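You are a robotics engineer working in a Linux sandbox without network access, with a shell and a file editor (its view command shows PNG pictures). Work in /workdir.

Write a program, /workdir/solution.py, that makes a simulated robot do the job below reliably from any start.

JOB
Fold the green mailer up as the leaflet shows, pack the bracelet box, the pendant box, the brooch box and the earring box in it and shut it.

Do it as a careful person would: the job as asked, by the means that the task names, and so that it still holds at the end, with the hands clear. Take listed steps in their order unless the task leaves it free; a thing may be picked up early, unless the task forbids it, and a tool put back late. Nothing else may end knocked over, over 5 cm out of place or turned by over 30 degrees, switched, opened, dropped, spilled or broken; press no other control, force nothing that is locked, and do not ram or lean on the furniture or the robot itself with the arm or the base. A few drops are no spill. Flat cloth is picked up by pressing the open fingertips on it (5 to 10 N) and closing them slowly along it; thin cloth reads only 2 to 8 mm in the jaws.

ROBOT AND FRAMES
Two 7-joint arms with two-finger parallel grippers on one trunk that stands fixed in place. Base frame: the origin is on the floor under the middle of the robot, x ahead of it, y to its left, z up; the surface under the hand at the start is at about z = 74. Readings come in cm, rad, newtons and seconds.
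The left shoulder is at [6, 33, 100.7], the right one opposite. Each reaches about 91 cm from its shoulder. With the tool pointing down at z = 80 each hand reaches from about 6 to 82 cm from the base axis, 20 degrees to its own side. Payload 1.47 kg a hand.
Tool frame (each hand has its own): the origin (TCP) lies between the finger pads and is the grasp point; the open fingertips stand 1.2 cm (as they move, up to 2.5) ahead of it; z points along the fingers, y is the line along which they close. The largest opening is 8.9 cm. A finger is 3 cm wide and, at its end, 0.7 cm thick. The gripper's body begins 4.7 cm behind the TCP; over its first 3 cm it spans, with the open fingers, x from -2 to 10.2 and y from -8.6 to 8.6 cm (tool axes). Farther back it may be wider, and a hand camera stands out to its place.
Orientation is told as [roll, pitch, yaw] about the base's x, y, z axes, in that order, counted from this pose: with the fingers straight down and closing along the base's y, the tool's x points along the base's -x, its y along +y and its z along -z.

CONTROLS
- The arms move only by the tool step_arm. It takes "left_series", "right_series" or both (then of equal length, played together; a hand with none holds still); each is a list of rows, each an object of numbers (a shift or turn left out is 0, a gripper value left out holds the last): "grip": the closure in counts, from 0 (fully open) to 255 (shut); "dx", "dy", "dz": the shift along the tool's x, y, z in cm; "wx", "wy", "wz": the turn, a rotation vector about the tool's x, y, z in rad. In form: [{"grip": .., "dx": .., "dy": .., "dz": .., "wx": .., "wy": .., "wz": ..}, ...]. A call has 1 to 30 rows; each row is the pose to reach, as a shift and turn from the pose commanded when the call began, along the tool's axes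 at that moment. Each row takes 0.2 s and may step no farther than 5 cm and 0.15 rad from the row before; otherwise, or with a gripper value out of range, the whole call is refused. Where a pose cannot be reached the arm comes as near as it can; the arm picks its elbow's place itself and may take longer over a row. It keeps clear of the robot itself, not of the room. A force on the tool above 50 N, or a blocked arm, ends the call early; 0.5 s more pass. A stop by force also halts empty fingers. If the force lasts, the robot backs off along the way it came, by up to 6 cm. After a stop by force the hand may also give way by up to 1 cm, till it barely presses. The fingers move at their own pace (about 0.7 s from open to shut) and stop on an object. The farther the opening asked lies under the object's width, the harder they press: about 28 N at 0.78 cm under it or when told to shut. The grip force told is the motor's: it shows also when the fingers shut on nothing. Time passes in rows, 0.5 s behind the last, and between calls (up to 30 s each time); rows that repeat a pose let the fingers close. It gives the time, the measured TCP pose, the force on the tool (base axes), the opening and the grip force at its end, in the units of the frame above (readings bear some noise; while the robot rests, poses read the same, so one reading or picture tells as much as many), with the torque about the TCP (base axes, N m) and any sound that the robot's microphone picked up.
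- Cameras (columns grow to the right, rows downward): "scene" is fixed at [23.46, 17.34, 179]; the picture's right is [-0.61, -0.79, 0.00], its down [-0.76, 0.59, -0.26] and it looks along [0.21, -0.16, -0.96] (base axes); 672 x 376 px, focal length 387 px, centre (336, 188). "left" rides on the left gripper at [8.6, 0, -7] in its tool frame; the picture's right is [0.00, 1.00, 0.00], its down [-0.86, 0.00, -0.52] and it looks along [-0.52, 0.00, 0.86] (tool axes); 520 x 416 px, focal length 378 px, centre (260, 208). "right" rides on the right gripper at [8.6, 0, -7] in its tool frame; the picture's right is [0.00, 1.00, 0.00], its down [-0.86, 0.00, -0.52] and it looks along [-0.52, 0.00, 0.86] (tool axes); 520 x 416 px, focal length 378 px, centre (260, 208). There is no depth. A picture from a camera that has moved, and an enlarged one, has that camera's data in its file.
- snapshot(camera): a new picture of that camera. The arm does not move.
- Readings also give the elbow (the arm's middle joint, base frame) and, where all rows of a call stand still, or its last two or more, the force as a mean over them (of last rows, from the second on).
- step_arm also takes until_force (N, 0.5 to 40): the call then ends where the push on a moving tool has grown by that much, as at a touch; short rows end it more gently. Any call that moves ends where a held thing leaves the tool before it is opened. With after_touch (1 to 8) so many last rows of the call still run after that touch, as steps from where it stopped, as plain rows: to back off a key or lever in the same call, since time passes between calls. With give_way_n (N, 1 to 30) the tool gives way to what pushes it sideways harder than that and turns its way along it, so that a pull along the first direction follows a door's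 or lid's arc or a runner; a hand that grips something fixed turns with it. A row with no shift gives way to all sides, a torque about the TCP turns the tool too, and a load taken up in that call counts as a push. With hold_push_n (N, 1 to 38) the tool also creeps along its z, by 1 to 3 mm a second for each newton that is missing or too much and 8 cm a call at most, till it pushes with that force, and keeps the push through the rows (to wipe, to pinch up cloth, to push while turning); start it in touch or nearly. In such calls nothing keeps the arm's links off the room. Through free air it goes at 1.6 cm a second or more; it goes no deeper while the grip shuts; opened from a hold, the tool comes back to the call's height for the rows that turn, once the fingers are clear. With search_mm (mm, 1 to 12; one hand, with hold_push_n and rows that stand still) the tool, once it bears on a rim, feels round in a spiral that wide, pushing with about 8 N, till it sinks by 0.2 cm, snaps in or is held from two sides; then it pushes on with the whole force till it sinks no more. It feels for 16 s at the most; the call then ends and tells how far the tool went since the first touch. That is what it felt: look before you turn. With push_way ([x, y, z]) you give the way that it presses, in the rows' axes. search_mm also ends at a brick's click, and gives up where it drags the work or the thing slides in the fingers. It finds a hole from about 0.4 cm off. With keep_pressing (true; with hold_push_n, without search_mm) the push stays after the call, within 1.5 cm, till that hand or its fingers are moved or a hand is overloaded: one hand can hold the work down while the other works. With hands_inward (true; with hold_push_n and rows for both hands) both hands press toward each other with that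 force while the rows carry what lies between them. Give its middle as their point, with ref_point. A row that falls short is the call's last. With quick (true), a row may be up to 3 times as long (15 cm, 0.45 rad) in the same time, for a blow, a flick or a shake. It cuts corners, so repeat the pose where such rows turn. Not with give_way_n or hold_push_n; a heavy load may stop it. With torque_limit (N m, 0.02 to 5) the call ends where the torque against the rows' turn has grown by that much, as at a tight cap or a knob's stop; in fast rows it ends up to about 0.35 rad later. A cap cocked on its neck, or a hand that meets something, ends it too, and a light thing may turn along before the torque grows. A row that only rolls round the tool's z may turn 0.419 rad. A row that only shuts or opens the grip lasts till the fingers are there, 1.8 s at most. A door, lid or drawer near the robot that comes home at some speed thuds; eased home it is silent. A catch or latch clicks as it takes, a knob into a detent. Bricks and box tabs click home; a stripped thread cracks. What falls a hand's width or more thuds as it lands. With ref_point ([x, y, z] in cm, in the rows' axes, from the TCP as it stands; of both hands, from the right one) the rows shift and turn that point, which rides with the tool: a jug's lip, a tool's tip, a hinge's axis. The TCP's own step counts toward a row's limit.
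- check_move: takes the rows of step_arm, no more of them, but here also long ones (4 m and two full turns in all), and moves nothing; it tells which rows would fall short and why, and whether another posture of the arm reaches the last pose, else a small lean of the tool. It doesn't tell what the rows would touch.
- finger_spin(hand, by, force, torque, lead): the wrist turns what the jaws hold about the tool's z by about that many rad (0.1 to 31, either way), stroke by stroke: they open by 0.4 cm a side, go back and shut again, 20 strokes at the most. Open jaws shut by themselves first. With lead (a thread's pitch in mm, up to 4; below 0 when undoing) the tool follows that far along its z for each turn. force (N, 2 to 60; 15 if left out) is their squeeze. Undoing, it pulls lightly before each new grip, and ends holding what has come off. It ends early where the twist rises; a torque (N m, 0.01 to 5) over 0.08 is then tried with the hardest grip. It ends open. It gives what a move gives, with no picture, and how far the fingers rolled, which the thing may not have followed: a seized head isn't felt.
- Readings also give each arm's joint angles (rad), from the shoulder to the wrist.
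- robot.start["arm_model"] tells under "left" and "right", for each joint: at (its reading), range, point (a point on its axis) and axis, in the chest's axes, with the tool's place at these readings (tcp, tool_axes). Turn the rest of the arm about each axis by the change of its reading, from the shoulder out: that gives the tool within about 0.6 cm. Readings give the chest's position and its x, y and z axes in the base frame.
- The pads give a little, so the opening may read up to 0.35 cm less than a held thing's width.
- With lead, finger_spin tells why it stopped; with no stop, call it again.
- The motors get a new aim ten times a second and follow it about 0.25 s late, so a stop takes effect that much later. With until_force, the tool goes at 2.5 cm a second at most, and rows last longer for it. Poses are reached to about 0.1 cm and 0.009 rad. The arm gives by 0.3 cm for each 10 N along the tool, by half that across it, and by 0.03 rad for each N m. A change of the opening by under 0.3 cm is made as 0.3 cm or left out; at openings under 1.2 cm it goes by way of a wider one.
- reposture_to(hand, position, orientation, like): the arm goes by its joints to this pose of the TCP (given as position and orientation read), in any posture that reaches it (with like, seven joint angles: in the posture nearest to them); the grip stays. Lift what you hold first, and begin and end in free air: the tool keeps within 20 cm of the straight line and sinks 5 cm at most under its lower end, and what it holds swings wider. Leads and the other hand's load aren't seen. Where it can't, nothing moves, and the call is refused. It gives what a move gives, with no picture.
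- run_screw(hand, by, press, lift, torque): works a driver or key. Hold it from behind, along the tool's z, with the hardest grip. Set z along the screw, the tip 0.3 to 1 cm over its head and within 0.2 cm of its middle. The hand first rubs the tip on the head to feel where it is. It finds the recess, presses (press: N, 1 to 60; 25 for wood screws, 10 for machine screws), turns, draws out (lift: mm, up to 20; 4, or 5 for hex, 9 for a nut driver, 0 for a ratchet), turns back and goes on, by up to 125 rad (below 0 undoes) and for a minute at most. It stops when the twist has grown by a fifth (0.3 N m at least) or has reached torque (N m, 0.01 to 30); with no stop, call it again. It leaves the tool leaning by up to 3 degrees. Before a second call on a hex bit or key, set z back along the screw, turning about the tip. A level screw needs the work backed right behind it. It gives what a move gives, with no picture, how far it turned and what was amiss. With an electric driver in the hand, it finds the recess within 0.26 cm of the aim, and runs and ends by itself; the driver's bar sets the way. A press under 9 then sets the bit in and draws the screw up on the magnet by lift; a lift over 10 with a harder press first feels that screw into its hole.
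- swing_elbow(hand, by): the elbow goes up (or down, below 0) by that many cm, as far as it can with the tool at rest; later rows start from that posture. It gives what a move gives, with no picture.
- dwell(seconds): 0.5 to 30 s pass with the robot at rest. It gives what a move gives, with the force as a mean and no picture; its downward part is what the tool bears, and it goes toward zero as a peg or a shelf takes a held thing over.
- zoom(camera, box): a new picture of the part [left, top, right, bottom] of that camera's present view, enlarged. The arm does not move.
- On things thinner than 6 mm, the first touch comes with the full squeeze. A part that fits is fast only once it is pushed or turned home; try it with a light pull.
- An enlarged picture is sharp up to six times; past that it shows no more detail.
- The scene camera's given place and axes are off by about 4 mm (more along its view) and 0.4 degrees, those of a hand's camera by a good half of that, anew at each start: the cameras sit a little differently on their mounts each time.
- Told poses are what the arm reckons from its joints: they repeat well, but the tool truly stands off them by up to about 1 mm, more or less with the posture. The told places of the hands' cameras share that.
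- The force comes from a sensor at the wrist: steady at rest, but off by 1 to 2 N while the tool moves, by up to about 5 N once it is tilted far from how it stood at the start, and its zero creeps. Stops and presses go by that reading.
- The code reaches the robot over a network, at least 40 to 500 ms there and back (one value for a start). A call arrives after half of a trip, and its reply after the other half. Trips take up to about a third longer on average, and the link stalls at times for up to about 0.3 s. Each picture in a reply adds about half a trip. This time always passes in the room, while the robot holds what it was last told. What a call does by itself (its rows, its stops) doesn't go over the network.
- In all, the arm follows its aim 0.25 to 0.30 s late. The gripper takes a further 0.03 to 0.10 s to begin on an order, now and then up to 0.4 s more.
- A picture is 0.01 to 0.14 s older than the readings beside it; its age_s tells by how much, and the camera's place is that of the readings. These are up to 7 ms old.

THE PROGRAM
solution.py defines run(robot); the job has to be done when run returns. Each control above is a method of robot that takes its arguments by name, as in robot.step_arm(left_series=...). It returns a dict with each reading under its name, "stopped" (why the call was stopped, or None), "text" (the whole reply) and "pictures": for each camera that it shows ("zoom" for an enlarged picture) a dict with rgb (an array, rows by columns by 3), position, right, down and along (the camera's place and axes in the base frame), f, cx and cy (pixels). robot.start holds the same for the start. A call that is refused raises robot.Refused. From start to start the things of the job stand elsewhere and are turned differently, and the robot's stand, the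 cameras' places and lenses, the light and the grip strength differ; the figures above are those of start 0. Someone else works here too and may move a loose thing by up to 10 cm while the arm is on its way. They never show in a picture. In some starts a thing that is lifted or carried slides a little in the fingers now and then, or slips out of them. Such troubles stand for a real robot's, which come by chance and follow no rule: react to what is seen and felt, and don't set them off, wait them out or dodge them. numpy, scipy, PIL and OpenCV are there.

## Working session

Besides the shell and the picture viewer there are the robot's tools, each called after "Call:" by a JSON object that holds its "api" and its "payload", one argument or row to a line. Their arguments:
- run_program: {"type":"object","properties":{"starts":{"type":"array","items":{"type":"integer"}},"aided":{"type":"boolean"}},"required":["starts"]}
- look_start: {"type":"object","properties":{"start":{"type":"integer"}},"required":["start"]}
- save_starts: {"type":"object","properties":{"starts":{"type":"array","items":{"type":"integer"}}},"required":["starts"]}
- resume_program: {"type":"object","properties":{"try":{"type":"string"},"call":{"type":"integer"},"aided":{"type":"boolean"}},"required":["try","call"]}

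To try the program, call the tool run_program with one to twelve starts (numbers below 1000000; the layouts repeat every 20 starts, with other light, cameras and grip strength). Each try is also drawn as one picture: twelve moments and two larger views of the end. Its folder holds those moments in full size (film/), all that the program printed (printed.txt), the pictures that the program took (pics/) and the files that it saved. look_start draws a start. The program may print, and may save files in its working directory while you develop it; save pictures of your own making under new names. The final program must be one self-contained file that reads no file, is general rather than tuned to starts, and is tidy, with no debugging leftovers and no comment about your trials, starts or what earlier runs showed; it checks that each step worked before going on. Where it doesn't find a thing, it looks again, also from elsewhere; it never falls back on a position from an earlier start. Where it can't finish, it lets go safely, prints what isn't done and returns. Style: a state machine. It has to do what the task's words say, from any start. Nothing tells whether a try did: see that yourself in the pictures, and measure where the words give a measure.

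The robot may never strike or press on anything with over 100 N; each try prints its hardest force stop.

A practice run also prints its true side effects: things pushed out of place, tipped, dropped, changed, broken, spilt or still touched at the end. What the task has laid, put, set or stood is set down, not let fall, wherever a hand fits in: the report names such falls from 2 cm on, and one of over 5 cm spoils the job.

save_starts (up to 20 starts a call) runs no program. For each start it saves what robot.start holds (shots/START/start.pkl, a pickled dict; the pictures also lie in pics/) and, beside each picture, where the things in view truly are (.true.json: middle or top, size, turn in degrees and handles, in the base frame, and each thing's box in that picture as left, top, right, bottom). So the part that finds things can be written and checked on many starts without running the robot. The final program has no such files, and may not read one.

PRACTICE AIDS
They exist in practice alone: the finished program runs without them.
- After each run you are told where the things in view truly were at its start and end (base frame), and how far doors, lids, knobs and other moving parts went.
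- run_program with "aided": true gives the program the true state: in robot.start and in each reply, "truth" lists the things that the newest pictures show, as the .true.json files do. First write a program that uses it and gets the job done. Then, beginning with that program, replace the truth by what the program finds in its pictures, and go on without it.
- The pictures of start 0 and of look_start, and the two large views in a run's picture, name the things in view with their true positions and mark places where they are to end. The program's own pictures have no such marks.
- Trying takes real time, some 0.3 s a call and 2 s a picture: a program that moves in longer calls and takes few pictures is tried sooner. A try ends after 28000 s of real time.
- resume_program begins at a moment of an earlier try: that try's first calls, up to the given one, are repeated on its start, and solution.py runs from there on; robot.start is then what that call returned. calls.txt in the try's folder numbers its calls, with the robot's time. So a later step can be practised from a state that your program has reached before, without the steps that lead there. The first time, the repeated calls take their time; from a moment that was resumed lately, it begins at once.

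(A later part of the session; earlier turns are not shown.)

View /tmp/a.png

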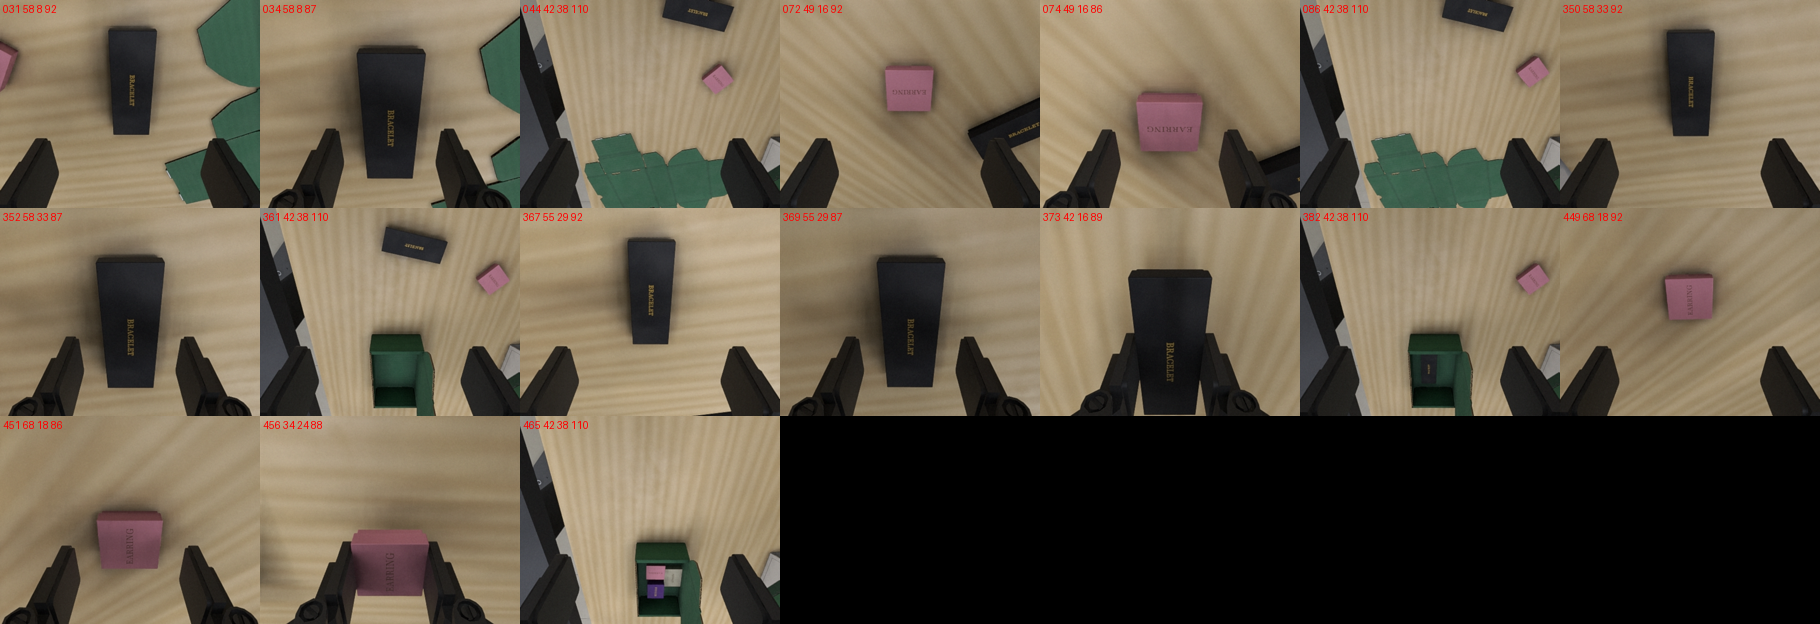

